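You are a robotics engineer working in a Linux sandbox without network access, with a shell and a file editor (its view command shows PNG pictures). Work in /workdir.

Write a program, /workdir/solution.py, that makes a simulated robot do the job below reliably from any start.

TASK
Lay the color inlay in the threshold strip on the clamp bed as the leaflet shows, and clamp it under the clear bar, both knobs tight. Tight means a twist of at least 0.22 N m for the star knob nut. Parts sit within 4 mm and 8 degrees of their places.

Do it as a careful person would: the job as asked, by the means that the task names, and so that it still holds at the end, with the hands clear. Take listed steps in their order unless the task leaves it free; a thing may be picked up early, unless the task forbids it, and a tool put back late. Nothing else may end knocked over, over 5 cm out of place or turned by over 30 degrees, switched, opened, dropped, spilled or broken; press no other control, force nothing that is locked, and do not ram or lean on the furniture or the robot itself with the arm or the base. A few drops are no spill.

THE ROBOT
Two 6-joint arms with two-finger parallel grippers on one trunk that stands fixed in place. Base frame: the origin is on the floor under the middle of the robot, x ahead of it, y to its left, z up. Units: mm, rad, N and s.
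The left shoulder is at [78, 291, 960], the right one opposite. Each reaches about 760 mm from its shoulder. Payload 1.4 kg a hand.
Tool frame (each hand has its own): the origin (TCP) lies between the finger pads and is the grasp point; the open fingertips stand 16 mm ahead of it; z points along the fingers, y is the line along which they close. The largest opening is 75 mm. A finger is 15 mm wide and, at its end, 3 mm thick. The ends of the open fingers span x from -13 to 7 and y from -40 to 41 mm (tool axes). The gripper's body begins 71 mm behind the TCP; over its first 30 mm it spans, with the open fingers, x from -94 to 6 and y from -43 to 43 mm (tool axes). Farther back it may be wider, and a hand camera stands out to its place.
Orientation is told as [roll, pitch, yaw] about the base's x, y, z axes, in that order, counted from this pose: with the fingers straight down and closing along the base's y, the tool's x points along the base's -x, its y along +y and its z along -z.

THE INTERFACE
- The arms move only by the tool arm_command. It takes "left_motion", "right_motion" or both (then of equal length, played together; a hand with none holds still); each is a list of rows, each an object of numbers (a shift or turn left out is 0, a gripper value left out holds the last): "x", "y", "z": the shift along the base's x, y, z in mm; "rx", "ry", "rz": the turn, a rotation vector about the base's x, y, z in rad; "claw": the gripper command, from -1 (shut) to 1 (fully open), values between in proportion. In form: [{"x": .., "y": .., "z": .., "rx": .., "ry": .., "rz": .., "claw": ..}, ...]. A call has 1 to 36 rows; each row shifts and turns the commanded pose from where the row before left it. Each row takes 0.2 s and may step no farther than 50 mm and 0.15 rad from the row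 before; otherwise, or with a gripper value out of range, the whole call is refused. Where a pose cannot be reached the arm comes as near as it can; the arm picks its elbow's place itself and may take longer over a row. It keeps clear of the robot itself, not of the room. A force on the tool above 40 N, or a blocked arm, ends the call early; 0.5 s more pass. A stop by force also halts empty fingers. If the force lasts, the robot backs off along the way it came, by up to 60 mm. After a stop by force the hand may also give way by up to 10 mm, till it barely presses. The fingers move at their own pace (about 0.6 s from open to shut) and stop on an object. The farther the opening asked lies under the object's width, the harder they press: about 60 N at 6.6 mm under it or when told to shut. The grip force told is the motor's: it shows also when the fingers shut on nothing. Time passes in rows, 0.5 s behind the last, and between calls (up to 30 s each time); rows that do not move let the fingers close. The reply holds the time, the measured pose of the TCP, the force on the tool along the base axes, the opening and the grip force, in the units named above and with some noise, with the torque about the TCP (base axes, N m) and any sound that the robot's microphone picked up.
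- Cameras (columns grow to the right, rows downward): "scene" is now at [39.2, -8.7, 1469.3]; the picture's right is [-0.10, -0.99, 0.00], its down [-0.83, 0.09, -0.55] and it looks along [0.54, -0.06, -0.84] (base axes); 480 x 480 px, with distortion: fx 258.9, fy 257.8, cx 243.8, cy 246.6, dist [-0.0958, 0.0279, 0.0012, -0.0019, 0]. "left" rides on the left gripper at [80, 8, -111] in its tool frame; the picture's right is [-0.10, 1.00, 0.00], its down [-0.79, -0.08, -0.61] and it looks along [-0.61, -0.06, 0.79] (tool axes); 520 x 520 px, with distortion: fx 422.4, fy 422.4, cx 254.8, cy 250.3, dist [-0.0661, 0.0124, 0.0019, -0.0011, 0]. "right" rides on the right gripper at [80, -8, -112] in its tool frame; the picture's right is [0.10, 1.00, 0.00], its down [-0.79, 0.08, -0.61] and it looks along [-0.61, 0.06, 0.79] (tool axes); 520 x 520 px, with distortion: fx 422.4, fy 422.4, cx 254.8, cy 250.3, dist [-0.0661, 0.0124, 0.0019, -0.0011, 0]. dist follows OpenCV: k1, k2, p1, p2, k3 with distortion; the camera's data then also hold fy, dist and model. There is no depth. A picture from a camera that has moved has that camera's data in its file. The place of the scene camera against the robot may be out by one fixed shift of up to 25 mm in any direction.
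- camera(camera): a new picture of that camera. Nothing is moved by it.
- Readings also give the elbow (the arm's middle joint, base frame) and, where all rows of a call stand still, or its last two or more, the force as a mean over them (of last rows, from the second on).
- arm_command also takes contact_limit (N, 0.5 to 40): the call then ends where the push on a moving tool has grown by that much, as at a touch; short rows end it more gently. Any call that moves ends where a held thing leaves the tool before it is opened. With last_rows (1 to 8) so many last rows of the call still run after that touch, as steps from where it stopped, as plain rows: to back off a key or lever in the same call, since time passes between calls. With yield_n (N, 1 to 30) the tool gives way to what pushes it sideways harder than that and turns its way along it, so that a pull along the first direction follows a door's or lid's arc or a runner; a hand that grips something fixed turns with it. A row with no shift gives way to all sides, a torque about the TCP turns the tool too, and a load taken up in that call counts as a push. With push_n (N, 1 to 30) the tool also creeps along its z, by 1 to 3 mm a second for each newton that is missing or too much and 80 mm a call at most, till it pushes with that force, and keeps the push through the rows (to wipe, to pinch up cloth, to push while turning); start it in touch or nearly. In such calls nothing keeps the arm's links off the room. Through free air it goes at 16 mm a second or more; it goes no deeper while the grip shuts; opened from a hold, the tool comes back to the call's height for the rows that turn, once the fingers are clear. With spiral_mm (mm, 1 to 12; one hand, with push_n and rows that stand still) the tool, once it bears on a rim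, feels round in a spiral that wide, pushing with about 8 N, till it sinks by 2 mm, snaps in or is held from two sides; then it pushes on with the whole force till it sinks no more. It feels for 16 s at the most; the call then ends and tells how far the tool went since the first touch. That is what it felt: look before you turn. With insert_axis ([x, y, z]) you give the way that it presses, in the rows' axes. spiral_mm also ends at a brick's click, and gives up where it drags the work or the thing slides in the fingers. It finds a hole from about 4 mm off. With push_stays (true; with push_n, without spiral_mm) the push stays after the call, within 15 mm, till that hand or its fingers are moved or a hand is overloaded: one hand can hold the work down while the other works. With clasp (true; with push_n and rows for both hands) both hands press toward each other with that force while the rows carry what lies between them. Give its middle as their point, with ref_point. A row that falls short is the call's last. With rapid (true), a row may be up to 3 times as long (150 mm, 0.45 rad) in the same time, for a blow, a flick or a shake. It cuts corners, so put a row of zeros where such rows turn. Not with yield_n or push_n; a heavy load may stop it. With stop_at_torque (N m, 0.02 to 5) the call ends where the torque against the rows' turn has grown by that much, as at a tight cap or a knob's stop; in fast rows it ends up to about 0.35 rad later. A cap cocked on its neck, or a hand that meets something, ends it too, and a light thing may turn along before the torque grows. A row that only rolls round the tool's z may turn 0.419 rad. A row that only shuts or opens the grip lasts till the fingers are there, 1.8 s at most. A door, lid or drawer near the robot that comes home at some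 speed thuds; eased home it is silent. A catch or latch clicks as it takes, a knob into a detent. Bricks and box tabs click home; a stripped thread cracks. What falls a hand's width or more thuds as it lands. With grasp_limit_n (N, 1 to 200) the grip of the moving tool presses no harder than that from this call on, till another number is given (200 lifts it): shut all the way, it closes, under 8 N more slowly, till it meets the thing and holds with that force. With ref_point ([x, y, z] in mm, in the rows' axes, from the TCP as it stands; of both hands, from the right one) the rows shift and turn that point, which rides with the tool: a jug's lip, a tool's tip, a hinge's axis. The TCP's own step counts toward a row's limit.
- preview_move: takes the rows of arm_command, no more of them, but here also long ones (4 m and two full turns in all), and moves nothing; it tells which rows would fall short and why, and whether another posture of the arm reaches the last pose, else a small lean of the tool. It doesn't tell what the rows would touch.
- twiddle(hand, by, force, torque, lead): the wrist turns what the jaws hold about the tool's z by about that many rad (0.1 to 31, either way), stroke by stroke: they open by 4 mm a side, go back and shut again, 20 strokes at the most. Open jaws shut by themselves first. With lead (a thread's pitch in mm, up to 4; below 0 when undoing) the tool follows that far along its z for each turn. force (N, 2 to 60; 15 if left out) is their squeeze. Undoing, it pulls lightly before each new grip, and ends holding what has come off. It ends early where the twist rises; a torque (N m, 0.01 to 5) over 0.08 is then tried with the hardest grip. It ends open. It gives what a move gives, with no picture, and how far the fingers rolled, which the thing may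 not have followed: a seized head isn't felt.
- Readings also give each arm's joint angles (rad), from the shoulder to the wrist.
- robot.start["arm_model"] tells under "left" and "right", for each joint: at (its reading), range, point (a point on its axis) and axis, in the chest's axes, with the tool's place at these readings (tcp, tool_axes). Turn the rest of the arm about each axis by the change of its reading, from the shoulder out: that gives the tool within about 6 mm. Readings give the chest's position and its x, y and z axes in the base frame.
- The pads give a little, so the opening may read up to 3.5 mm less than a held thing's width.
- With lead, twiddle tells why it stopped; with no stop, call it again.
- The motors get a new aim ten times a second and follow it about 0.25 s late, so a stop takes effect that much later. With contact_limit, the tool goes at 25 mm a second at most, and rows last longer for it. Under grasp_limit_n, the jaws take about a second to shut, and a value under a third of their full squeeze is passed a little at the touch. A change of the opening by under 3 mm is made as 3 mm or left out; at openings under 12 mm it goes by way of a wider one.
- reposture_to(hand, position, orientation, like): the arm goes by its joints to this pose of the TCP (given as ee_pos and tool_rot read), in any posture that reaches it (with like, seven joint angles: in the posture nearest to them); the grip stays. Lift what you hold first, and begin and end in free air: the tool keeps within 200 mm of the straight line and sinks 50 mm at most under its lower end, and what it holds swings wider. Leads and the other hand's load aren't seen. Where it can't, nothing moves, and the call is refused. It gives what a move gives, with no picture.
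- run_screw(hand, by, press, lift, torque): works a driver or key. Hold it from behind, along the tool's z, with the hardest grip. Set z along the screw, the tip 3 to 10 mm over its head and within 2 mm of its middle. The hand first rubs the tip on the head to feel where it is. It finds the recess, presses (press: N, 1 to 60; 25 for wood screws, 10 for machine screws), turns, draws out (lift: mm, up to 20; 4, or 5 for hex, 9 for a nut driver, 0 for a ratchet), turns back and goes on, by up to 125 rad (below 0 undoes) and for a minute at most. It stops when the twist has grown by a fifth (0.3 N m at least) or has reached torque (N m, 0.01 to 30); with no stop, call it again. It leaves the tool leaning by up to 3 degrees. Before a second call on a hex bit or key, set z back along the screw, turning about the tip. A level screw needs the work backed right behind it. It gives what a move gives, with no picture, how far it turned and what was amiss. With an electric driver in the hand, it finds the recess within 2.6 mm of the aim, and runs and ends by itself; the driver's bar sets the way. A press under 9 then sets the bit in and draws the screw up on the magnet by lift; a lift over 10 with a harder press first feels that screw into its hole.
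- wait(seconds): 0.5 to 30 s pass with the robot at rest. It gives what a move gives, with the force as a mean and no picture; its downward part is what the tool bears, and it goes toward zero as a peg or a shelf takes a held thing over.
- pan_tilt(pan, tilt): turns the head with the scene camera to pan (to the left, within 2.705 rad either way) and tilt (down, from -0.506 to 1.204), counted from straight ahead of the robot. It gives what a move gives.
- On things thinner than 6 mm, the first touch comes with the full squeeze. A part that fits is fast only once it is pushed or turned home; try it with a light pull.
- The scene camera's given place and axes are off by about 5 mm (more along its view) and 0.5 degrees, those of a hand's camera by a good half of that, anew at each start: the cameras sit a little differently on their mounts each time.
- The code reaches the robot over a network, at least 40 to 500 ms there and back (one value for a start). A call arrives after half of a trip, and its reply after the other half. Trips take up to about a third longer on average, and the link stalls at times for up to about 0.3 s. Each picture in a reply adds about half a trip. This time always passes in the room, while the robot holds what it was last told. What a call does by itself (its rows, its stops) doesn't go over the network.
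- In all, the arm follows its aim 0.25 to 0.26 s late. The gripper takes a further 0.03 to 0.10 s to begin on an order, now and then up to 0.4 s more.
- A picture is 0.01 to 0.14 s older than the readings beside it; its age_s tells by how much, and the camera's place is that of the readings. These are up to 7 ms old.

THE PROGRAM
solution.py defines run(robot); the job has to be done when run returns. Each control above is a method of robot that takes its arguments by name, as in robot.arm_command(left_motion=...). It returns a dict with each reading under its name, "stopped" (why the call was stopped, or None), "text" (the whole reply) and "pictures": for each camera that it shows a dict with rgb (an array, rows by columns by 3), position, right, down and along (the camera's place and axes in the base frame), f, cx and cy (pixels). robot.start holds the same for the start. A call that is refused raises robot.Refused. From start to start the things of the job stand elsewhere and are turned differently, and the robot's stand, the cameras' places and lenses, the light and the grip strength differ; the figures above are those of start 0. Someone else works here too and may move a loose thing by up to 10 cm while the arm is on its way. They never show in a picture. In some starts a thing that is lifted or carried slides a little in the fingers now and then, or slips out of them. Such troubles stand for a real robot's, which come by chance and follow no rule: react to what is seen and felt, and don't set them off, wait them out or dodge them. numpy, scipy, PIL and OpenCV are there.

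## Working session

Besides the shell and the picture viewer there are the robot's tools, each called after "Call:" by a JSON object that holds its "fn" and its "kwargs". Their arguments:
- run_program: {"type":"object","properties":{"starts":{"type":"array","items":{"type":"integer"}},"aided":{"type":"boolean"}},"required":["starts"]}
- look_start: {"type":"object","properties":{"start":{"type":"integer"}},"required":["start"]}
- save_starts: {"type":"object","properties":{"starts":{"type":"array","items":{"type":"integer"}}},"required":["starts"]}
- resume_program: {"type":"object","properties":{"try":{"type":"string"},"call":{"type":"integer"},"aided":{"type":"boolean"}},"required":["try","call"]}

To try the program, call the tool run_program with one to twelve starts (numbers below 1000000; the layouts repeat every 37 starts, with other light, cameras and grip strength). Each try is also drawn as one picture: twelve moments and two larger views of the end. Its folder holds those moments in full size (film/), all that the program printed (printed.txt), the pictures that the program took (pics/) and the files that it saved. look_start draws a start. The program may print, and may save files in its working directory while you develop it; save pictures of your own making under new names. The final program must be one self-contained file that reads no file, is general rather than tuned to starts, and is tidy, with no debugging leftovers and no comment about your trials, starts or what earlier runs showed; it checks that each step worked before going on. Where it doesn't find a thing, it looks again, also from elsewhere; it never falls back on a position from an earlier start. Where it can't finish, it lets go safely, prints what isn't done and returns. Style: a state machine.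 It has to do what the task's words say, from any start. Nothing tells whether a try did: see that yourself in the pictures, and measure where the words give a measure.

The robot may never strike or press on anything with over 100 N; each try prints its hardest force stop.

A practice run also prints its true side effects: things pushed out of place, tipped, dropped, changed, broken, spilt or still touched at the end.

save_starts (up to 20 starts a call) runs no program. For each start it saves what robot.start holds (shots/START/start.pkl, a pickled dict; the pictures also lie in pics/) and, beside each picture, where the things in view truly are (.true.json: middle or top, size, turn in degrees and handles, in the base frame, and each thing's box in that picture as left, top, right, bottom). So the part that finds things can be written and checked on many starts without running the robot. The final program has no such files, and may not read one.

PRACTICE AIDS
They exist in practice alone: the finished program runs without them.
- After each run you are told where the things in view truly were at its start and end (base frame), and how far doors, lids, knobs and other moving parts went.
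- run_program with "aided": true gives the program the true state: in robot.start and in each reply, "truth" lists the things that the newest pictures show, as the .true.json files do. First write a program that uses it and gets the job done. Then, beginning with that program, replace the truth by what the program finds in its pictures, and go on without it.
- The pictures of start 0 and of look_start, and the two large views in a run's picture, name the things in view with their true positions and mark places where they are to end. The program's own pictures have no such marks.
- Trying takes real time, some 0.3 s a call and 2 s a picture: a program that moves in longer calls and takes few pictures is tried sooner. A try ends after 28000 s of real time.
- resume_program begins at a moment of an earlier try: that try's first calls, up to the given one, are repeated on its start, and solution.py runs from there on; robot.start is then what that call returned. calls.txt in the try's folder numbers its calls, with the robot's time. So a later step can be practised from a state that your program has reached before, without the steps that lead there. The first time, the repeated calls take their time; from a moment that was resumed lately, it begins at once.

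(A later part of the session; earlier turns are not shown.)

```bash
cd /workdir && cat src/70_plan.py; grep -v "^     move" runs/040_start44/dbg.txt | tail -60 | cut -c1-220
```

```text
# ----------------------------------------------------------------- planning grips

LEANS = degrees(-54, 48, 6)
FINGER_PROFILE = np.array([(x, 0, z) for z in np.arange(FINGER_LENGTH, -20, -1.0)
                           for x in np.arange(FINGER_EDGE, np.interp(z, (-36, 12.4, 17), (-51, -7.5, -6.5)) - 0.1, -0.5)])
STROKE, HOVER = math.radians(120), 20.0
STAGE = [np.array((x, y, 0.0)) for x in (-122, -145, -98) for y in range(-180, 181, 45)]

Grips = collections.namedtuple("Grips", "T opening cost fit_to_lay swung")
Plan = collections.namedtuple("Plan", "cost arm T opening swung")


def raised(T, height):
    """A hand's pose backed off square to its closing axis."""
    return shifted(T, height * unit(UP - T[..., :3, 1] * T[..., 2:3, 1]))


def finger_end(lean):
    """The middle of what a leaning finger covers with its last 7 mm, at the height of its lowest point."""
    points = FINGER_PROFILE @ attitude(0, lean).T
    bottom = points[:, 2].min()
    covered = points[points[:, 2] < bottom + 7, 0]
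    return (covered.min() + covered.max()) / 2, 0, bottom


FINGER_ENDS = np.array([finger_end(lean) for lean in LEANS])


def fingertips(R, depth):
    """For each attitude of the shut fingers: the middle of their last few mm, at the height of their lowest point."""
    tips = apply(pose(R=R), finger_points(0.0))
    bottom = tips[..., 2:].min(axis=1)
    touch = tips[..., 2:] < bottom[:, None] + depth
    return np.c_[(tips[..., :2] * touch).sum(axis=1) / touch.sum(axis=1), bottom]


def posture_cost(arm, poses, margin=0.08):
    """Least for postures with the elbow bent, the wrist off its stops and a good view; infinite out of reach."""
    q, reachable = arm.model.joints(poses, margin)
    near_stop = np.maximum(0.25 - np.minimum(q - JOINT_LOW, JOINT_HIGH - q), 0).sum(axis=-1)
    cost = 3 * np.maximum(1.05 - q[..., 2], 0) + 15 * np.maximum(0.85 - q[..., 2], 0) + 2 * np.maximum(q[..., 2] - 2.4, 0) + 3 * near_stop
    grazing = np.maximum(0.7 + poses[..., 2, :3] @ unit(15 * UP - arm.mount[:3, 3]), 0)
    return np.where(reachable, cost + 4 * grazing + 2 * (1 + poses[..., 2, 2]), np.inf)


def grips(thing):
    """Hand poses that close on the thing where it lies, flush with its sides or askew, so that it swings flush."""
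    kind, found = thing.kind, []
    cloud = apply(thing.T, kind.rim[::2])

    def widths(levels):
        local = apply(inverse(levels), cloud)
        return 2 * np.where(abs(local[..., 0]) < 18, abs(local[..., 1]), 0).max(axis=1)

    for jaw in kind.jaws:
        x, y, z = thing.T[:3, :3] @ jaw.axis
        flip, lean, skew, slant, shift, depth = grid((1, -1), range(len(LEANS)), np.radians(jaw.skews),
                                                     np.radians((0, 10, -10, 20, -20)), jaw.shifts, (-1.5, 0.2, 3))
        roll = flip * np.arcsin(np.clip(z, -1, 1)) + slant
        bite = jaw.half_height + depth - 17 * abs(np.sin(slant))
        keep = (abs(roll) < 0.85) & (bite > 3) & ((skew == 0) & (slant == 0) | (shift == 0) | kind.long)
        flip, lean, skew, slant, shift, depth, roll, bite = (a[keep] for a in (flip, lean, skew, slant, shift, depth, roll, bite))
        yaw = np.arctan2(-flip * x, flip * y)
        level = pose(apply(thing.T, jaw.centre + np.outer(shift, (1, 0, 0))), rot_z(yaw + skew) @ rot_x(roll))
        T = level @ pose(-FINGER_ENDS[lean] - np.outer(depth, UP), attitude(0, LEANS[lean]))
        width = in_batches(widths, level, 500)
        cost = 3 * abs(skew) + 4 * abs(slant) + 0.3 * abs(np.minimum(bite, 9.5) - 6.25) + (not jaw.fit_to_lay)
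        cost += abs(shift) / 50 + (shift / 48) ** 4
        fit_to_lay = jaw.fit_to_lay & (abs(slant) < 0.2) & ((skew == 0) | kind.long)
        swung = level @ inverse(pose(level[:, :3, 3], rot_z(yaw) @ rot_x(roll - slant))) @ thing.T
        found.append((T, np.minimum(width + 12, FULL_OPENING), cost, fit_to_lay, swung))
    return Grips(*(np.concatenate(column) for column in zip(*found)))


def hand_room(arm, poses, openings, obstacles):
    """The least distance of the hand from the obstacles, for each pose and its opening."""
    room, openings = np.zeros(len(poses)), np.broadcast_to(np.ceil(np.divide(openings, 3)) * 3, len(poses))
    for opening in np.unique(openings):
        room[openings == opening] = clearance(poses[openings == opening], hand_points(arm, opening), obstacles)
    return room


def room_cost(room, least=0.8):
    return np.where(room > least, 0.5 * np.maximum(2.5 - room, 0), np.inf)


def worst_within(cost, steps):
    """For costs round a circle, along the first axis: the greatest on the way clockwise from each."""
    return np.max([np.roll(cost, k, axis=0) for k in range(steps + 1)], axis=0)


def cheapest(cost, count):
    order = np.argsort(cost)[:count]
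    return order[np.isfinite(cost[order])]


class Planner:
    """Chooses hands and grips that bring a thing to its goal, by way of the board's front if need be."""

    def __init__(self, bench, thing, goal):
        self.bench, self.thing, self.kind, self.goal = bench, thing, thing.kind, goal
        self.goals = goal @ pose(R=rot_z(np.arange(0, math.tau - 0.1, math.radians(15) if self.kind is KNOB else self.kind.period)))
        self.tried, self.onward = [], None

    def laying(self, arm, in_hand):
        """For each pose of the thing in the hand: the cost of laying it down at the goal, and which goal that is.

        A grip that is only planned has to leave some spare for how it will really turn out.
        """
        poses, spare = self.goals[:, None] @ inverse(in_hand), float(arm.held is None)
        cost = posture_cost(arm, poses, 0.04 + 0.06 * spare)
        if self.kind is KNOB:
            cost = np.minimum(worst_within(cost, 8), worst_within(cost, 5) + 2.5)
        cost[~arm.model.joints(shifted(poses, 45 * UP), 0.02 + 0.05 * spare)[1]] = np.inf
        cost[:, abs(inverse(in_hand)[:, 0, 3]) > 100 - 8 * spare] = np.inf
        if self.kind in PIECES:
            cost[:, apply(inverse(in_hand), [HEEL])[:, 0, 2] < 7 + 3 * spare] = np.inf
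        width = 2 * abs(apply(in_hand[0], self.kind.rim)[:, 1]).max() if self.kind is KNOB else 2 * self.kind.corners[:, 1].max()
        neighbours = [thing for thing in self.bench.inlaid() if thing is not self.thing and self.kind in PIECES]
        can = np.isfinite(cost)
        if can.any():
            obstacles = self.bench.obstacles([self.thing, *neighbours])
            cost[can] += room_cost(hand_room(arm, poses[can], min(width, 40 if self.kind is KNOB else 99) + 6, obstacles), spare - 1)
        if neighbours and can.any():
            bodies = [(thing.kind.solids[0], thing.T) for thing in neighbours]
            cost[can] += 0.8 * np.clip(0.5 - clearance(poses[can], finger_points(PIECE_WIDTH - 4), bodies), 0, 2.5)
            cost[can] += room_cost(hand_room(arm, poses[can], PIECE_WIDTH + 6, bodies))
        return cost.min(axis=0), self.goals[cost.argmin(axis=0)]

    def stage_places(self):
        """Free places at the board's front, and the cost of going on from each at each heading."""
        yaws = degrees(0, 345, 15)
        poses = pose(np.array(STAGE)[:, None], rot_z(yaws))
        room = clearance(poses, self.kind.surface + 2 * UP, self.bench.bodies([self.thing]) + [(BED, np.eye(4))])
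        cost = np.where(room > 14, np.maximum(45 - room, 0) / 15, np.inf)
        cost[off_board(apply(poses, self.kind.corners)).max(axis=-1) > -3] = np.inf
        if self.onward is None:
            upright = Thing(self.kind)
            upright.T = np.eye(4)
            options, self.onward = grips(upright), np.full(cost.shape, 8.0)
            use = options.fit_to_lay & (options.T[:, 2, 2] < -0.8) & (options.cost < 1.2)
            for arm in self.bench.arms:
                laying = self.laying(arm, inverse(options.T[use]) @ options.swung[use])[0] + options.cost[use]
                for k in cheapest(laying, 24):
                    self.onward = np.minimum(self.onward, laying[k] + posture_cost(arm, poses @ options.T[use][k]))
        return cost + self.onward

    def staging(self, arm, in_hand):
        """For each pose of the thing in the hand: the cost of putting it down at the front, and the hand's pose for that."""
        places = self.stage_places()
        attitudes = attitude(*grid(degrees(-180, 165, 15), degrees(-42, 42, 14), degrees(-45, 45, 15)))
        best_cost, best_pose = np.full(len(in_hand), np.inf), np.zeros_like(in_hand)
        R = attitudes[:, None] @ in_hand[:, :3, :3]
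        tip = np.arccos(np.clip(R[..., 2, 2], -1, 1))
        righting = rot_exp(unit(np.cross(R[..., 2], UP)) * np.where(tip < 0.2, tip, 0)[..., None])
        R, hand = righting @ R, righting @ attitudes[:, None]
        tip = np.where(tip < 0.2, 0, tip)
        turn = np.rint(np.degrees(np.arctan2(R[..., 1, 0] - R[..., 0, 1], R[..., 0, 0] + R[..., 1, 1])) / 15).astype(int) % 24
        grip = (R @ (inverse(in_hand)[:, :3, 3] - self.kind.middle)[..., None])[..., 0]
        grip[..., 2] -= lowest(R, self.kind.corners - self.kind.middle)
        fall = np.maximum(1.5 - grip[..., 2] - lowest(hand, finger_points(40)), 0)
        grip[..., 2] += fall
        own = 4 * tip + 6 * logistic(10 * (tip - 0.85)) + 0.3 * fall
        for place in cheapest(places.min(axis=1), 6):
            reach = posture_cost(arm, pose(STAGE[place] + 15 * UP, attitudes))
            cost = own + reach[:, None] + places[place][turn]
            for _ in range(3):
                k, n = cost.argmin(axis=0), np.arange(len(in_hand))
                poses = pose(STAGE[place] + grip[k, n], hand[k, n])
                total = cost[k, n] - np.where(np.isfinite(cost[k, n]), reach[k], 0) + posture_cost(arm, poses)
                total += room_cost(hand_room(arm, poses, 45, self.bench.obstacles([self.thing])), 0.2)
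                better = total < best_cost
                best_cost[better], best_pose[better] = total[better], poses[better]
                cost[k, n] = np.inf
        return best_cost, best_pose

    def swing_cost(self, swung):
        """A long thing that swings in the grip may brush the bed's side or the leaflet's foot, but nothing loose."""
        cost = np.where(clearance(swung, self.kind.surface, self.bench.bodies([self.thing])) > 3, 0, np.inf)
        for solid, most in ((BED_SIDES, 8), (LEAFLET, 30)):
            depth = np.maximum(-clearance(swung, self.kind.rim, [(solid, np.eye(4))]), 0)
            cost += np.where(depth < most, depth / 5, np.inf)
        return np.where(abs(swung - self.thing.T).max(axis=(1, 2)) < 0.01, 0, cost)

    def pick(self, hovering=None):
        """The best grip on the thing where it lies, or None; a hand that hovers over it is preferred."""
        options, plans, candidates = grips(self.thing), [], []
        obstacles, in_hand = self.bench.obstacles([self.thing]), inverse(options.T) @ options.swung
        for arm in self.bench.arms:
            margin = 0.03 if arm is hovering else 0.08
            cost = options.cost + posture_cost(arm, options.T, margin)
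            cost[~arm.model.joints(raised(options.T, 45), margin / 2)[1]] = np.inf
            if hovering:
                cost += np.minimum(np.linalg.norm(offset(options.T, arm.tool)[:, 3:], axis=1), 1) if arm is hovering else 1
            for tried in self.tried:
                cost += 2.0 * (np.linalg.norm(offset(options.T, tried) * (0.03, 0.03, 0.03, 1, 1, 1), axis=1) < 0.4)
            some = cheapest(cost, 700)
            if len(some):
                cost[some] += room_cost(hand_room(arm, options.T[some], options.opening[some], obstacles))
                if self.kind.long:
                    cost[some] += self.swing_cost(options.swung[some])
                some = some[cheapest(cost[some], 700)]
                candidates.append((arm, some, cost))
                direct = some[options.fit_to_lay[some]][:250]
                if len(direct):
                    total = cost[direct] + self.laying(arm, in_hand[direct])[0]
                    plans.append((total.min(), arm, direct[total.argmin()]))
        if min([plan[0] for plan in plans], default=np.inf) > 4:
            for arm, some, cost in candidates:
                some = some[:: 1 + len(some) // 90]
                if len(some):
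                    total = 2.5 + cost[some] + self.staging(arm, in_hand[some])[0]
                    plans.append((total.min(), arm, some[total.argmin()]))
        cost, arm, k = min(plans, key=lambda plan: plan[0], default=(np.inf, None, None))
        return Plan(cost, arm, options.T[k], options.opening[k], options.swung[k]) if np.isfinite(cost) else None
clasp inf
tow inf
STATE TAKE ('bar', 0) call 801 t=1798 cpu=191 rss=642
SETBACK no finger reaches there
STATE RECOVER ('bar', 0) call 801 t=1798 cpu=192 rss=642
STATE CHOOSE ('bar', 0) call 803 t=1804 cpu=193 rss=642
STATE FIND ('bar', 0) call 803 t=1804 cpu=193 rss=642
  TRUTH [249.7 -83.1  -6. ] 79.67 0.03 [([255.0, -94.0, -10.0], -100.0, 0)]
STATE FETCH ('bar', 0) call 804 t=1804 cpu=193 rss=642
clasp inf
tow inf
STATE TAKE ('bar', 0) call 804 t=1804 cpu=195 rss=642
SETBACK no finger reaches there
STATE RECOVER ('bar', 0) call 804 t=1804 cpu=197 rss=642
STATE CHOOSE ('bar', 0) call 806 t=1811 cpu=197 rss=642
STATE FIND ('bar', 0) call 806 t=1811 cpu=197 rss=642
  TRUTH [249.7 -83.1  -6. ] 79.67 0.03 [([255.0, -94.0, -10.0], -100.0, 0)]
STATE FETCH ('bar', 0) call 807 t=1811 cpu=197 rss=642
clasp inf
tow inf
STATE TAKE ('bar', 0) call 807 t=1811 cpu=199 rss=642
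SETBACK no finger reaches there
STATE RECOVER ('bar', 0) call 807 t=1811 cpu=201 rss=642
STATE CHOOSE ('bar', 0) call 809 t=1818 cpu=201 rss=642
STATE FIND ('bar', 0) call 809 t=1818 cpu=201 rss=642
  TRUTH [249.7 -83.1  -6. ] 79.67 0.03 [([255.0, -94.0, -10.0], -100.0, 0)]
STATE FETCH ('bar', 0) call 810 t=1818 cpu=201 rss=642
clasp inf
tow inf
STATE TAKE ('bar', 0) call 810 t=1818 cpu=203 rss=642
SETBACK no finger reaches there
STATE RECOVER ('bar', 0) call 810 t=1818 cpu=205 rss=642
STATE CHOOSE ('bar', 0) call 812 t=1824 cpu=205 rss=642
STATE FIND ('bar', 0) call 812 t=1824 cpu=205 rss=642
  TRUTH [249.7 -83.1  -6. ] 79.67 0.03 [([255.0, -94.0, -10.0], -100.0, 0)]
STATE FETCH ('bar', 0) call 813 t=1824 cpu=205 rss=642
clasp inf
tow inf
STATE TAKE ('bar', 0) call 813 t=1824 cpu=207 rss=642
SETBACK no finger reaches there
STATE RECOVER ('bar', 0) call 813 t=1824 cpu=209 rss=642
STATE CHOOSE ('bar', 0) call 815 t=1831 cpu=209 rss=642
STATE FIND ('bar', 0) call 815 t=1831 cpu=209 rss=642
  TRUTH [249.7 -83.1  -6. ] 79.67 0.03 [([255.0, -94.0, -10.0], -100.0, 0)]
STATE FETCH ('bar', 0) call 816 t=1831 cpu=209 rss=642
clasp inf
tow inf
STATE TAKE ('bar', 0) call 816 t=1831 cpu=211 rss=642
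SETBACK no finger reaches there
STATE RECOVER ('bar', 0) call 816 t=1831 cpu=213 rss=642
STATE CHOOSE ('bar', 0) call 818 t=1838 cpu=213 rss=642
STATE FIND ('bar', 0) call 818 t=1838 cpu=213 rss=642
  TRUTH [249.7 -83.1  -6. ] 79.67 0.03 [([255.0, -94.0, -10.0], -100.0, 0)]
STATE FETCH ('bar', 0) call 819 t=1838 cpu=213 rss=642
clasp inf
tow inf
STATE TAKE ('bar', 0) call 819 t=1838 cpu=216 rss=642
SETBACK no finger reaches there
STATE RECOVER ('bar', 0) call 819 t=1838 cpu=218 rss=642
STATE RETIRE ('bar', 0) call 821 t=1844 cpu=218 rss=642
```

```bash
cd /workdir && cat src/20_arm.py
```

```text
# ----------------------------------------------------------------- the arms

UPPER_ARM, FOREARM, FOREARM_BEND = 264.0, math.hypot(245, 60), math.atan2(60, 245)
SHOULDER_LINK, WRIST_LINK = 20.0, 74.0
TCP_FROM_WRIST = np.array([43.8, 0.0, 166.3])
JOINT_LOW = np.array([-2.583, -1.536, 0.035, -1.536, 0.035, -2.059])
JOINT_HIGH = np.array([3.019, 2.059, 2.7, 1.536, 3.107, 2.059])
FRICTION = np.array([2.8, 7.0, 3.5, 4.5, 4.5, 4.0]) / 1000
MOST_SAG = np.array([20.0, 50.0, 50.0, 80.0, 80.0, 80.0]) / 1000
STIFFNESS = np.array([80.0, 80.0, 80.0, 10.0, 10.0, 10.0]) * 1000
FULL_OPENING = 75.0
UNMODELLED = np.diag(np.array([0.4, 0.4, 0.4, 0.001, 0.001, 0.001]) ** 2)


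class Setback(Exception):
    """A step did not work out; the state machine decides how to go on."""


def shoulder(side):
    return np.array([60.0, -300.0 * side, 960.0])


def forward(side, q):
    """Tool poses in the base frame for joint angles q (the six that move)."""
    swing, lift, elbow, wrist, sideways, roll = np.moveaxis(q, -1, 0)
    tip, fore = lift + elbow + wrist - math.pi, lift + elbow - FOREARM_BEND
    out = SHOULDER_LINK + UPPER_ARM * np.sin(lift) + FOREARM * np.sin(fore) - WRIST_LINK * np.sin(tip)
    up = UPPER_ARM * np.cos(lift) + FOREARM * np.cos(fore) - WRIST_LINK * np.cos(tip)
    R = rot_z(side * swing) @ rot_y(tip) @ rot_x(side * (math.pi / 2 - sideways)) @ rot_z(-side * roll)
    R = R @ FINGERS_DOWN
    p = np.stack([out * np.cos(swing), side * out * np.sin(swing), up], axis=-1)
    return pose(p + shoulder(side) + R @ TCP_FROM_WRIST, R)


def backward(side, T):
    """Joint angles for tool poses, and how far the elbow is from stretched out, in mm."""
    w = T[..., :3, 3] - T[..., :3, :3] @ TCP_FROM_WRIST - shoulder(side)
    swing = np.arctan2(w[..., 1], w[..., 0])
    R = rot_z(-swing) @ T[..., :3, :3]
    tip, sideways = np.arctan2(-R[..., 0, 2], -R[..., 2, 2]), np.arcsin(np.clip(R[..., 1, 2], -1, 1))
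    R = rot_x(-sideways) @ rot_y(-tip) @ R @ FINGERS_DOWN
    out = np.hypot(w[..., 0], w[..., 1]) - SHOULDER_LINK + WRIST_LINK * np.sin(tip)
    up = w[..., 2] + WRIST_LINK * np.cos(tip)
    span = np.hypot(out, up)
    bend = np.arccos(np.clip((span ** 2 - UPPER_ARM ** 2 - FOREARM ** 2) / (2 * UPPER_ARM * FOREARM), -1, 1))
    lift = np.arctan2(out, up) - np.arctan2(FOREARM * np.sin(bend), UPPER_ARM + FOREARM * np.cos(bend))
    elbow = bend + FOREARM_BEND
    roll = -side * np.arctan2(R[..., 1, 0], R[..., 0, 0])
    q = [side * swing, lift, elbow, tip + math.pi - lift - elbow, math.pi / 2 - side * sideways, roll]
    return np.stack(q, axis=-1), UPPER_ARM + FOREARM - span


def gravity_torques(side, q):
    """Rough torques of the arm's own weight on its joints, in N m."""
    swing, lift, elbow, wrist, sideways, roll = np.moveaxis(q, -1, 0)
    tip = lift + elbow + wrist - math.pi
    upper, fore = UPPER_ARM * np.sin(lift), FOREARM * np.sin(lift + elbow - FOREARM_BEND)
    bent = rot_y(tip) @ rot_x(side * (math.pi / 2 - sideways))
    R = bent @ rot_z(-side * roll) @ FINGERS_DOWN
    hand = R @ np.array([20.0, 0.0, 60.0])
    moment = np.cross(hand, -0.9 * UP)
    at_wrist = 0.9 * hand[..., 0] - 1.15 * WRIST_LINK * np.sin(tip)
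    at_elbow = at_wrist + 2.0 * fore
    torques = [0 * swing, at_elbow + 3.3 * upper, at_elbow, at_wrist,
               -side * (moment * bent[..., 0]).sum(-1), side * (moment * R[..., 2]).sum(-1)]
    return np.stack(torques, axis=-1) / 102


class Calibration:
    """Where a hand truly is on the bench, given its joint readings; learnt from pictures.

    The unknowns are the joints' zero errors, their sag under load and their play, small
    displacements of the arm's foot and of the hand on the wrist, and a smooth drift of the hand's
    place with the posture, which is largest where the elbow is nearly straight.
    """

    ZERO, SAG, PLAY, FOOT, FLANGE, DRIFT = (slice(6 * k, 6 * k + 6 if k < 5 else None) for k in range(6))
    SPREAD = np.r_[[0.03] * 6, 1e-6, 0.003, 0.003, 0.015, 0.02, 0.02, 0.002, [0.0007] * 5,
                   [18.0] * 3, [0.012] * 3, [1.0] * 3, [0.004] * 3,
                   np.outer([1.5] * 6 + [0], [1, 1, 1]).ravel() + np.r_[[0] * 18, 6, 1, 2]]

    def __init__(self, side, base):
        self.side, self.base = side, base
        self.x = np.zeros(len(self.SPREAD))
        self.covariance = np.diag(self.SPREAD ** 2)
        self.sightings = []
        self.slack = np.zeros(6)
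        self.last_miss = np.eye(4)

    def moved(self, change):
        """Follows each joint through its play, from -1 to 1."""
        self.slack = np.clip(self.slack + change / 0.004, -1, 1)

    def modelled(self, q, slack, x):
        straight = np.logaddexp(0, (0.98 - q[..., 2:3]) / 0.04) * 0.1
        shapes = np.concatenate([q - (0.2, 0.8, 1.0, 1.1, 1.57, 0.0), straight], axis=-1) * (1, 1, 1, 1, 1, 0.3, 1)
        drift = (shapes[..., None] * x[..., self.DRIFT].reshape(*x.shape[:-1], 7, 3)).sum(axis=-2)
        true = q + x[..., self.ZERO] + x[..., self.SAG] * gravity_torques(self.side, q) + x[..., self.PLAY] * slack
        T = shifted(forward(self.side, true), (rot_z(self.side * q[..., 0]) @ drift[..., None])[..., 0])
        foot = pose(shoulder(self.side))
        return self.base @ nudged(foot, x[..., self.FOOT]) @ inverse(foot) @ T @ nudged(np.eye(4), x[..., self.FLANGE])

    def slopes(self, q, slack):
        steps = self.SPREAD * 1e-3
        T = self.modelled(q[:, None], slack[:, None], self.x + np.diag(steps))
        return np.swapaxes(offset(T, self.modelled(q, slack, self.x)[:, None]), 1, 2) / steps

    def tool(self, q):
        return self.modelled(q, self.slack, self.x) @ self.last_miss

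    def joints(self, T, margin=0.08):
        """The readings at which the tool is truly at T, and whether the arm gets there with a margin to its stops."""
        told = inverse(self.base) @ T
        for _ in range(4):
            q, spare = backward(self.side, told)
            told = forward(self.side, q) @ inverse(self.tool(q)) @ T
        q, spare = backward(self.side, told)
        inside = np.all((q > JOINT_LOW + margin) & (q < JOINT_HIGH - margin), axis=-1)
        return q, inside & (spare > 0.5 + 40 * margin)

    def noise(self, J):
        loose = J[..., self.ZERO] * (0.0015, 0.0005, 0.0005, 0.0015, 0.0012, 0.0012)
        return loose @ np.swapaxes(loose, -1, -2) + UNMODELLED

    def doubt(self, q):
        J = self.slopes(q[None], self.slack[None])[0]
        return J @ self.covariance @ J.T + self.noise(J)

    def learn(self, q, T, information):
        """Takes in that the tool was seen at T."""
        noise = self.noise(self.slopes(q[None], self.slack[None])[0])
        weight = np.linalg.inv(np.eye(6) + information @ noise) @ information
        self.sightings.append((q, self.slack, T, (weight + weight.T) / 2))
        Q, slack, seen, W = (np.array(column) for column in zip(*self.sightings[-120:]))
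        prior = np.diag(self.SPREAD ** -2.0)
        for _ in range(3):
            J, e = self.slopes(Q, slack), offset(self.modelled(Q, slack, self.x), seen)
            trust = 1 / (1 + np.einsum("ni,nij,nj->n", e, W, e) / 40)
            JW = np.swapaxes(J, 1, 2) @ W * trust[:, None, None]
            self.covariance = np.linalg.inv(prior + (JW @ J).sum(axis=0))
            self.x = self.x - self.covariance @ (prior @ self.x + np.einsum("naj,nj->a", JW, e))
        self.last_miss = inverse(self.modelled(q, self.slack, self.x)) @ T


def between(a, b, shares):
    return np.add(a, np.outer(shares, np.subtract(b, a)))


def eased(count):
    """Shares of a way for count rows, with a gentle start and end."""
    speed = np.minimum(1, np.minimum(np.arange(1, count + 1), np.arange(count, 0, -1)) / 3)
    return np.cumsum(speed) / speed.sum()


class Lag:
    """By how much each joint stays behind its aim, learnt from the moves through free air.

    There is a sag that changes slowly with posture and load, and a drag against the way that the
    joint last went, which grows up to the joint's friction.
    """

    def __init__(self):
        self.sag, self.friction, self.drag = np.zeros(6), FRICTION, np.zeros(6)
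        self.covariance = np.array([np.diag([0.003, friction / 2]) ** 2 for friction in FRICTION])

    def follow(self, change):
        self.drag = np.clip(self.drag + change, -self.friction, self.friction)
        self.covariance[:, 0, 0] += 2e-5 * abs(change).max()

    def load_changed(self):
        self.covariance[:, 0, 0] += 0.015 ** 2

    def unload(self):
        self.sag = np.zeros(6)
        self.load_changed()

    def learn(self, lag):
        share = self.drag / self.friction
        slope = np.c_[np.ones(6), share]
        spread = (self.covariance * slope[:, None]).sum(axis=2)
        gain = spread / ((spread * slope).sum(axis=1, keepdims=True) + 0.002 ** 2)
        self.covariance -= gain[:, :, None] * spread[:, None]
        self.covariance += np.diag([0.0008, 0.0002]) ** 2
        sag, friction = gain.T * (lag - self.sag - self.drag)
        self.sag = np.clip(self.sag + sag, -MOST_SAG, MOST_SAG)
        self.friction = np.clip(self.friction + friction, FRICTION / 3, FRICTION * 3)
        self.drag = share * self.friction


class Stopped(Setback):
    """The robot ended a move early."""


def play(parts, rest=1, opening=None, **options):
    """Sends one arm, or both together, through their aims, which are joint angles."""
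    motions = {arm.name + "_motion": arm.rows(aims, rest) for arm, aims in parts.items()}
    for rows in motions.values():
        if opening is not None:
            rows[0]["claw"] = float(np.clip(2 * opening / FULL_OPENING - 1, -1, 1))
    for first in range(0, len(rows), 36):
        some = {name: rows[first:first + 36] for name, rows in motions.items()}
        reply = next(iter(parts)).robot.arm_command(**some, **options)
        for arm in parts:
            arm.read(reply)
        if reply["stopped"] or "hand out of reach" in reply["text"]:
            for arm in parts:
                arm.aim, arm.lag.drag = arm.q, np.zeros(6)
                arm.lag.load_changed()
            raise Stopped(f"a move was {reply['stopped'] or 'cut short'}")


class Arm:
    """Moves one arm through true poses on the bench, making up for the lag of its joints."""

    def __init__(self, robot, name):
        self.robot, self.name = robot, name
        self.side = 1 if name == "right" else -1
        self.model, self.lag = Calibration(self.side, np.eye(4)), Lag()
        self.q = np.delete(robot.start[name + "_joint angles"], 2)
        self.read(robot.start)
        self.aim = self.q
        self.told_mount = inverse(forward(self.side, self.q)) @ View(robot.start["pictures"][name]).told
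        self.mount = self.told_mount
        self.held = self.in_hand = None

    def read(self, reply):
        R = Rotation.from_euler("xyz", reply[self.name + "_tool_rot"]).as_matrix()
        q = backward(self.side, pose(reply[self.name + "_ee_pos"], R @ FINGERS_DOWN))[0]
        self.model.moved(q - self.q)
        self.q = q
        self.opening = float(reply[self.name + "_grip_width"])
        self.moment = np.array(reply[self.name + "_moment"], float)
        trace(self, reply)  #dbg

    @property
    def tool(self):
        return self.model.tool(self.q)

    def joints(self, poses):
        """Joint angles for true poses; where the arm falls just short of one, the hand leans out a little."""
        places, q, reached = poses[..., :3, 3], 0.0, np.zeros(poses.shape[:-2], bool)
        axes = unit(np.cross(places - apply(self.model.base, shoulder(self.side)), UP))
        for lean in degrees(0, 6, 0.5):
            leaning, reachable = self.model.joints(pose(places, rot_exp(lean * axes) @ poses[..., :3, :3]), 0.0)
            q, reached = np.where(reached[..., None], q, leaning), reached | reachable
            if reached.all():
                return q
        raise Setback(f"the {self.name} arm does not reach there")

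    def rows(self, aims, rest):
        """The rows of a call that goes through the aims, which are joint angles, and then stands still."""
        aims = np.array([self.aim, *aims, *[aims[-1] if len(aims) else self.aim] * rest])
        for change in np.diff(aims, axis=0):
            self.lag.follow(change)
        self.aim, poses = aims[-1], forward(self.side, aims)
        return [dict(zip(("x", "y", "z", "rx", "ry", "rz"), map(float, step))) for step in offset(poses[1:], poses[:-1])]

    def play(self, aims, rest=1, opening=None, **options):
        play({self: aims}, rest, opening, **options)

    def sampled(self, way, step):
        """As few points on way(shares), a curve of joint angles, as the step in mm allows."""
        for count in itertools.count(2):
            aims = way(np.r_[0, eased(count)])
            x = offset(forward(self.side, aims[1:]), forward(self.side, aims[:-1]))
            if np.linalg.norm(x[:, :3], axis=1).max() < step and np.linalg.norm(x[:, 3:], axis=1).max() < min(0.12, step / 80):
                return aims[1:]

    def sweep(self, way, step=42.0, opening=None):
        self.play(self.sampled(way, step), 2, opening)
        self.lag.learn(self.aim - self.q)

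    def slopes(self, q):
        """How the fingertips shift and turn with each joint."""
        tips = forward(self.side, q + 1e-5 * np.eye(7, 6)) @ pose(FINGER_LENGTH * UP)
        return offset(tips[:6], tips[6]) / 1e-5

    def way_to(self, T, step, force=(0, 0, 0)):
        """Aims that take up the joints' friction and then lead to the true pose T, to push there with a force."""
        end = self.joints(T)
        drag = self.lag.friction * np.clip((end - self.q) / 0.002, -1, 1)
        start = self.aim - self.lag.drag + drag
        end = end + self.lag.sag + drag + self.slopes(end)[:, :3] @ force / STIFFNESS
        return [start, *self.sampled(lambda shares: between(start, end, shares), step)]

    def move(self, T, step=6.0, opening=None):
        """A short, fine move through free air."""
        self.play(self.way_to(T, step), 1, opening)
        self.lag.learn(self.aim - self.q)
        log("     move", show(offset(self.tool, T)), "sag", self.lag.sag * 1000, self.lag.friction * 1000)  #dbg

    def settle(self, T, within=0.7, axes=(1, 1, 0.5), tries=4):
        for _ in range(tries):
            self.move(T)
            error = offset(self.tool, T)
            if np.linalg.norm(error[:3] * axes) < within and np.linalg.norm(error[3:]) < 0.012:
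                return
        if np.linalg.norm(error[:3]) > 6:
            self.lag.unload()
            raise Setback(f"something is in the way of the {self.name} hand")

    def press(self, T, force=(0, 0, 0), step=3.0):
        """Heads for T, where the hand is to meet something and push on it; returns how far it ends from T."""
        self.play(self.way_to(T, step, force), 2)
        log("     press", show(offset(self.tool, T)))  #dbg
        return offset(self.tool, T)

    def way_along(self, poses, forces):
        """Aims that lead the tool through true poses, a row for each, pushing with one force or one for each."""
        joints = self.joints(poses)
        drags = self.lag.friction * np.clip(np.gradient(joints, axis=0) / 0.002, -1, 1)
        forces = np.broadcast_to(forces, (len(joints), 3))
        return joints + self.lag.sag + drags + [self.slopes(q)[:, :3] @ f / STIFFNESS for q, f in zip(joints, forces)]

    def follow(self, poses, forces=(0, 0, 0), rest=1, **options):
        self.play(self.way_along(poses, forces), rest, **options)

    def relax(self, opening=None, down=0.0):
        """Takes all strain but a downward force out of the joints, so that the hand stays put when it then lets go."""
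        aim = self.q + self.lag.sag - down * self.slopes(self.q)[:, 2] / STIFFNESS
        self.play(between(self.aim, aim, (0.5, 1)))
        self.lag.drag = np.zeros(6)
        if opening is not None:
            self.play([], opening=opening, grasp_limit_n=200)

    def set_opening(self, opening, force=200):
        self.play([], opening=opening, grasp_limit_n=force)
        self.play([], rest=2)
```

```bash
cd /workdir && cat src/40_things.py; cat dev/fake.py dev/barmc.py
```

```text
# ----------------------------------------------------------------- the things of the job
# The bench frame has the base's axes, and its origin on the board under the middle of the bed.
# Each thing's own frame has its length along x and its origin in the middle of its underside.

BOARD_HEIGHT, TABLE = 752.0, -12.0
BED_TOP, STUD_TOP, STUD_PLACE, STUD_RADIUS = 20.0, 60.3, 152.3, 4.0
STRIP_SIZE, GROOVE_SIZE = (264.0, 56.0, 12.0), (241.4, 30.6, 3.0)
GROOVE_FLOOR = STRIP_SIZE[2] - GROOVE_SIZE[2]
BAR_SIZE = (336.0, 34.0, 12.0)
PIECE_WIDTH, PIECE_HEIGHT, JOINT = 29.6, 12.1, 0.2
SLACK = GROOVE_SIZE[0] - 240 + 20 * JOINT
KNOB_HEIGHT, HUB_HEIGHT, HUB_RADIUS, LOBE_RADIUS, PITCH = 23.0, 11.3, 9.7, 19.4, 1.25
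ACROSS = pose(R=rot_z(-math.pi / 2))
HALF_TURN = pose(R=rot_z(math.pi))

BED = Solid(box(92.5, 340.8, 3.4, BED_TOP - 1.8), 4.0, fillet=1.8)
BOARD = Solid(np.add(box(310.0, 800.0, TABLE, 0.0), (-20, 0, 0)), 6.0)
PINS = [Solid(lathe([(4, BED_TOP), (4, BED_TOP + 4.5), (2, BED_TOP + 7.8)], centre), 1.5)
        for centre in [(0, 136.9), (0, -136.9), *itertools.product((-32.7, 32.7), (-95.2, 95.2))]]
STUDS = [Solid(lathe([(STUD_RADIUS, BED_TOP), (STUD_RADIUS, STUD_TOP - 1.5), (3, STUD_TOP)], (0, y)), 2.0)
         for y in (STUD_PLACE, -STUD_PLACE)]

# The leaflet's pattern, in the order of laying: for the left half of the groove, each piece's
# middle and the ends of its far and near sides. The right half is the same, turned half round.
PATTERN = [
    ("black", -105, (-15, 15), (-15, 3)),
    ("pink", -84, (-6, 18), (-18, 6)),
    ("green", -60, (-6, 6), (-18, 18)),
    ("brown", -36, (-18, 18), (-6, 6)),
    ("blue", -12, (-6, 18), (-18, 6)),
]

# Hues of level faces against the board's wood, and what is added on a side, over wood or table.
HUES = {
    "wood": (0, 0, -0.1), "shaded wood": (0.04, -0.12, -0.9), "table": (-0.15, 0.23, -0.15),
    "orange": (0.55, -0.4, -0.5), "white": (-0.13, 0.22, 0.3), "black": (-0.11, 0.21, -0.8),
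    "pink": (0.1, 0.19, 0.0), "green": (-0.27, -0.12, -0.12), "brown": (0.2, -0.02, -0.45),
    "blue": (-0.36, 0.46, -0.26),
}
SHADES = np.array([(0.15, -0.2, -0.85), (0.02, -0.03, -0.85)])
HUE_WEIGHTS = np.array([1.0, 1.0, 0.3])


Jaw = collections.namedtuple("Jaw", "axis centre half_height shifts skews fit_to_lay")


class Kind:
    """The shape and colour of a loose part, the ways in which it can lie and the ways to grip it."""

    def __init__(self, name, colour, solids, downs, period, jaws, force):
        self.name, self.colour, self.solids, self.period = name, colour, solids, period
        self.jaws, self.force = jaws, force
        self.corners = np.vstack([solid.corners for solid in solids])
        self.height = self.corners[:, 2].max()
        self.radius = np.linalg.norm(self.corners[:, :2], axis=1).max()
        self.long, self.middle = self.radius > 50, self.height / 2 * UP
        self.rim = np.vstack([self.corners, *(solid.points for solid in solids)])
        self.surface = np.vstack([self.corners[::1 + len(self.corners) // 20], self.rim[len(self.corners)::3]])
        self.edged = solids
        turns = np.cross(downs, -UP) + (1e-9, 0, 0)
        self.rests = rot_exp(unit(turns) * np.arccos(unit(downs) @ -UP)[:, None])
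        ups = self.rests[:, 2]
        self.crowns = self.middle + 0.9 * ups * (ups @ (self.corners - self.middle).T).max(axis=1, keepdims=True)

    def likeness(self, colours, wood):
        """From 0 to 1, how well the colours suit some face of this kind."""
        off, misfits = (hues(colours) - wood - HUES[self.colour]) * HUE_WEIGHTS, []
        for shade in SHADES * HUE_WEIGHTS:
            depth = np.clip(off @ shade / (shade @ shade), -0.2, 1.3)
            misfits.append(((off - depth[..., None] * shade) ** 2).sum(-1))
        return np.exp(-(np.minimum(*misfits) / 0.17 ** 2) ** 2)


class Piece(Kind):
    def __init__(self, colour, middle, far, near):
        half, level = PIECE_WIDTH / 2, PIECE_HEIGHT / 2
        outline = np.array([(far[0], half), (far[1], half), (near[1], -half), (near[0], -half)], float)
        outline[:, 0] += JOINT * np.array([1, -1, -1, 1])
        sides = unit((np.roll(outline, -1, axis=0) - outline) @ [(0, 1, 0), (-1, 0, 0)])
        period = math.pi if far[0] == -near[1] else math.tau
        centre = np.r_[max(far[0], near[0]) + min(far[1], near[1]), 0, 2 * level] / 2
        jaws = [Jaw(sides[0], centre, level, (-2.5, 0, 2.5), (0, 12, -12, 22, -22), True),
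                Jaw(UP, centre, 12, (0,), (0, 15, -15, 30, -30), False)]
        # Slanted sides would squeeze out of a grip, unless one pad lies flat and the other on the corner opposite.
        for k in (1,) if period == math.pi else (1, 3):
            depths = (outline[k] - outline) @ sides[k, :2]
            across = np.r_[outline[depths.argmax()], 0] + depths.max() / 2 * sides[k]
            jaws.append(Jaw(sides[k], 0.8 * across * (period > math.pi) + level * UP, level, (0,), (0, 12, -12), False))
        same_turned_over = far[0] == -far[1] and near[0] == -near[1]
        solid = Solid(prism(outline, 0, PIECE_HEIGHT), 3.0)
        super().__init__(colour + " piece", colour, [solid], [-UP, *[UP] * (not same_turned_over), *sides], period, jaws, 14)
        self.own_gap = (GROOVE_SIZE[0] - 240) / 2 + 2 * JOINT * (middle + 120) / 24
        seat = pose((middle - self.own_gap, 0, GROOVE_FLOOR))
        self.seats = [seat, HALF_TURN @ seat]
        self.slant = (far[0] - near[0]) / (2 * half)


class Knob(Kind):
    def __init__(self):
        turns = degrees(-20, 20, 8)
        lobe = (LOBE_RADIUS - 1.9 + 1.9 * np.cos(6 * turns))[:, None] * np.stack([np.cos(turns), np.sin(turns)], axis=1)
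        pair = np.array(prism([*lobe, *-lobe], HUB_HEIGHT, KNOB_HEIGHT - 1.1))
        star = [Solid(pair @ rot_z(turn), 4.0, beyond=16.3) for turn in degrees(0, 120, 60)]
        hub = Solid(lathe([(HUB_RADIUS, 0), (HUB_RADIUS, KNOB_HEIGHT)], sides=12), 30.0)
        jaws = [Jaw(rot_z(turn)[:, 0], (HUB_HEIGHT + 2) * UP, 6, (0,), (0, 12, -12), True) for turn in degrees(30, 150, 60)]
        downs = [-UP, UP, (0, 1, 0), (0, 0.88, -0.47)]
        super().__init__("knob", "black", [*star, hub], downs, math.pi / 3, jaws, 20)
        self.edged = star


class Slab(Kind):
    def __init__(self, name, colour, size, skews):
        jaws = [Jaw(np.eye(3)[1], size[2] / 2 * UP, size[2] / 2, np.arange(-120, 121, 20), skews, True)]
        super().__init__(name, colour, [Solid(box(*size[:2], 0, size[2]), 3.0)], [-UP], math.pi, jaws, 60)
        self.size = size


class Strip(Slab):
    def __init__(self):
        super().__init__("strip", "white", STRIP_SIZE, (0, 8, -8))
        (length, width, height), (long, wide, _) = STRIP_SIZE, GROOVE_SIZE
        rims = [np.add(box(length, (width - wide) / 2, 0, height), (0, k * (width + wide) / 4, 0)) for k in (1, -1)]
        rims += [np.add(box((length - long) / 2, width, 0, height), (k * (length + long) / 4, 0, 0)) for k in (1, -1)]
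        self.edged = [self.solids[0], Solid(box(long, wide, GROOVE_FLOOR, height), 3.1).hollowed()]
        self.solids = [Solid(corners, 1e3) for corners in (box(length, width, 0, GROOVE_FLOOR), *rims)]


def inward_of(seat):
    """The way from a seat toward the middle of the groove, in the strip's frame."""
    return -np.sign(seat[0, 3]) * np.eye(3)[0]


class Thing:
    """A loose part, with its pose on the bench where that is known.

    A laid piece has a seat in the strip's frame, as far out in the groove as it can get. It was last
    seen inward of that by a gap; with its kind's own gap, it is just where the leaflet shows it.
    """

    def __init__(self, kind):
        self.kind, self.T, self.last_place, self.laid = kind, None, None, False
        self.seat, self.gap = np.eye(4), 0.0

    def forget(self):
        if self.T is not None:
            self.last_place = self.middle
        self.T, self.laid = None, False

    @property
    def middle(self):
        return apply(self.T, self.kind.middle)

    @property
    def in_strip(self):
        return shifted(self.seat, max(self.gap, 0) * inward_of(self.seat))


PIECES = [Piece(*row) for row in PATTERN]
KNOB, STRIP, BAR = Knob(), Strip(), Slab("bar", None, BAR_SIZE, range(-30, 31, 6))

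# One finger, with y counted outward from its pad.
FINGER_OUTER = np.array([[5.64, 3.22, 13.17], [5.84, 7.55, -11.96], [6.13, 24.87, -53.99]])
FINGER_INNER = np.array([[-7.49, -0.52, 12.38], [-51.3, 2.24, -35.8]])
FINGER_TIP = np.array([[4.22, 0.21, 16.97], [4.92, 2.03, 18.02]])
FINGER_LENGTH, FINGER_EDGE, HEEL = 17.0, 6.0, (-93.0, 0.0, -54.0)


def both_fingers(points, opening):
    points = np.asarray(points, float) + (0, opening / 2, 0)
    return points, points * (1, -1, 1)
exec(open('/workdir/dev/lib.py').read())
QUIET[0]=True
_v=loadviews('/workdir/runs/009_start0'); MOUNTS={x.name:x.d['mount'] for x in _v[1:]}
KN={'star':KNOB,'grooved':STRIP,'clear':BAR,**{p.colour:p for p in PIECES}}
def fake_bench(s):
    class R: start=pickle.load(open(f'/workdir/shots/{s}/start.pkl','rb'))
    b=Bench(R)
    for a in b.arms: a.mount=MOUNTS[a.name]; a.model=Calibration(a.side,inverse(pose([*BEDS[s],752])))
    for t in truth(s):
        n=t['name'].split()[0]
        if n not in KN: continue
        k=KN[n]; th=[x for x in b.all_of(k) if x.T is None][0]
        yaw=np.radians(t['yaw']+(180 if n in('brown','green','black') else 0))
        if t['tilt']<60: T,_=lyings(k,t['p']*[1,1,0],[0],[yaw],degrees(3,46,1))
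        else: T,_=lyings(k,t['p']*[1,1,0],range(1,len(k.rests)),yaw+degrees(-30,30,3),[])
        sc=np.array([abs(np.degrees(tilt(x))-t['tilt'])+abs(apply(x,k.middle)[2]-t['p'][2]) for x in T])
        th.T=T[sc.argmin()]
    return b
def desc(T):
    y=T[:3,1]; yaw=np.arctan2(-y[0],y[1]); roll=np.arcsin(y[2]); z=(rot_z(yaw)@rot_x(roll)).T@T[:3,2]
    return 'y%d l%d r%d'%tuple(np.rint(np.degrees([yaw,np.arctan2(-z[0],-z[2]),roll])))
def snap_bench(run,call):
    s=int(run.split('start')[1]); b=fake_bench(s%37)
    with open(f'/workdir/runs/{run}/snaps.pkl','rb') as f:
        while True:
            n,d=pickle.load(f)
            if n==call: break
    b.bed_redness,b.light=d["red"],d.get("light") or {k:(w,w@TINT-0.02,240.) for k,w in d["wood"].items()}
    for t,x in zip(b.things,d["things"]): t.__dict__.update(x)
    for a,x in zip(b.arms,d["arms"]):
        a.model.__dict__.update(x["model"]); a.lag.__dict__.update(x["lag"]); a.__dict__.update(x["own"]); a.held=None if x["held"] is None else b.things[x["held"]]
    return b
exec(open('/workdir/dev/fake.py').read())
INL=True
def prep(s):
    b=fake_bench(s); b.all_of(STRIP)[0].T=STRIP_PLACE; b.all_of(STRIP)[0].laid=True
    for k in PIECES:
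        for t,seat in zip(b.all_of(k),k.seats): t.T=STRIP_PLACE@seat; t.laid=True
    return b
def rest(x,y,yaw):
    T,_=lyings(BAR,np.array([x,y,0.]),[0],[np.radians(yaw)],degrees(3,30,1)); return T[unrest(BAR,T).argmin()]
def report(tag,b):
    bar=b.all_of(BAR)[0]; t0=time.time(); pl=Planner(b,bar,BAR_PLACE); p=pl.pick(); t1=time.time(); c=Clasp(b,pl)
    s='-'
    if p:
        ih=inverse(p.T)@p.swung
        s='%.1f %s %s sw%d sh%d lay%.1f'%(p.cost,p.arm.name[0],desc(p.T),np.degrees(wrap(heading(p.swung)-heading(bar.T))),inverse(ih)[0,3],pl.laying(p.arm,ih[None])[0][0])
    print(tag,np.rint(bar.middle[:2]),round(np.degrees(heading(bar.T))%180),'|',s,'| clasp %.1f'%c.cost,*([c.landing[:2,3],round(np.degrees(tilt(c.landing))),[describe(h) for h in c.holds]] if c.cost<99 else []),'t %.1f %.1f'%(t1-t0,time.time()-t1),flush=True)
    if min(p.cost if p else 99,c.cost)>EASY:
        t=Tow(b,bar,min(p.cost if p else 99,c.cost)>16,[]); print(tag,'    tow %.1f'%t.cost,*([t.arm.name[0],describe(t.first),t.first[:3,3],describe(t.last),t.last[:3,3]] if t.cost<99 else []),flush=True)
    return p,c
if __name__=='__main__' and len(sys.argv)<2:
    for s in range(20):
        b=prep(s)
        if b.all_of(BAR)[0].T is not None: report((s,BEDS[s]),b)
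```

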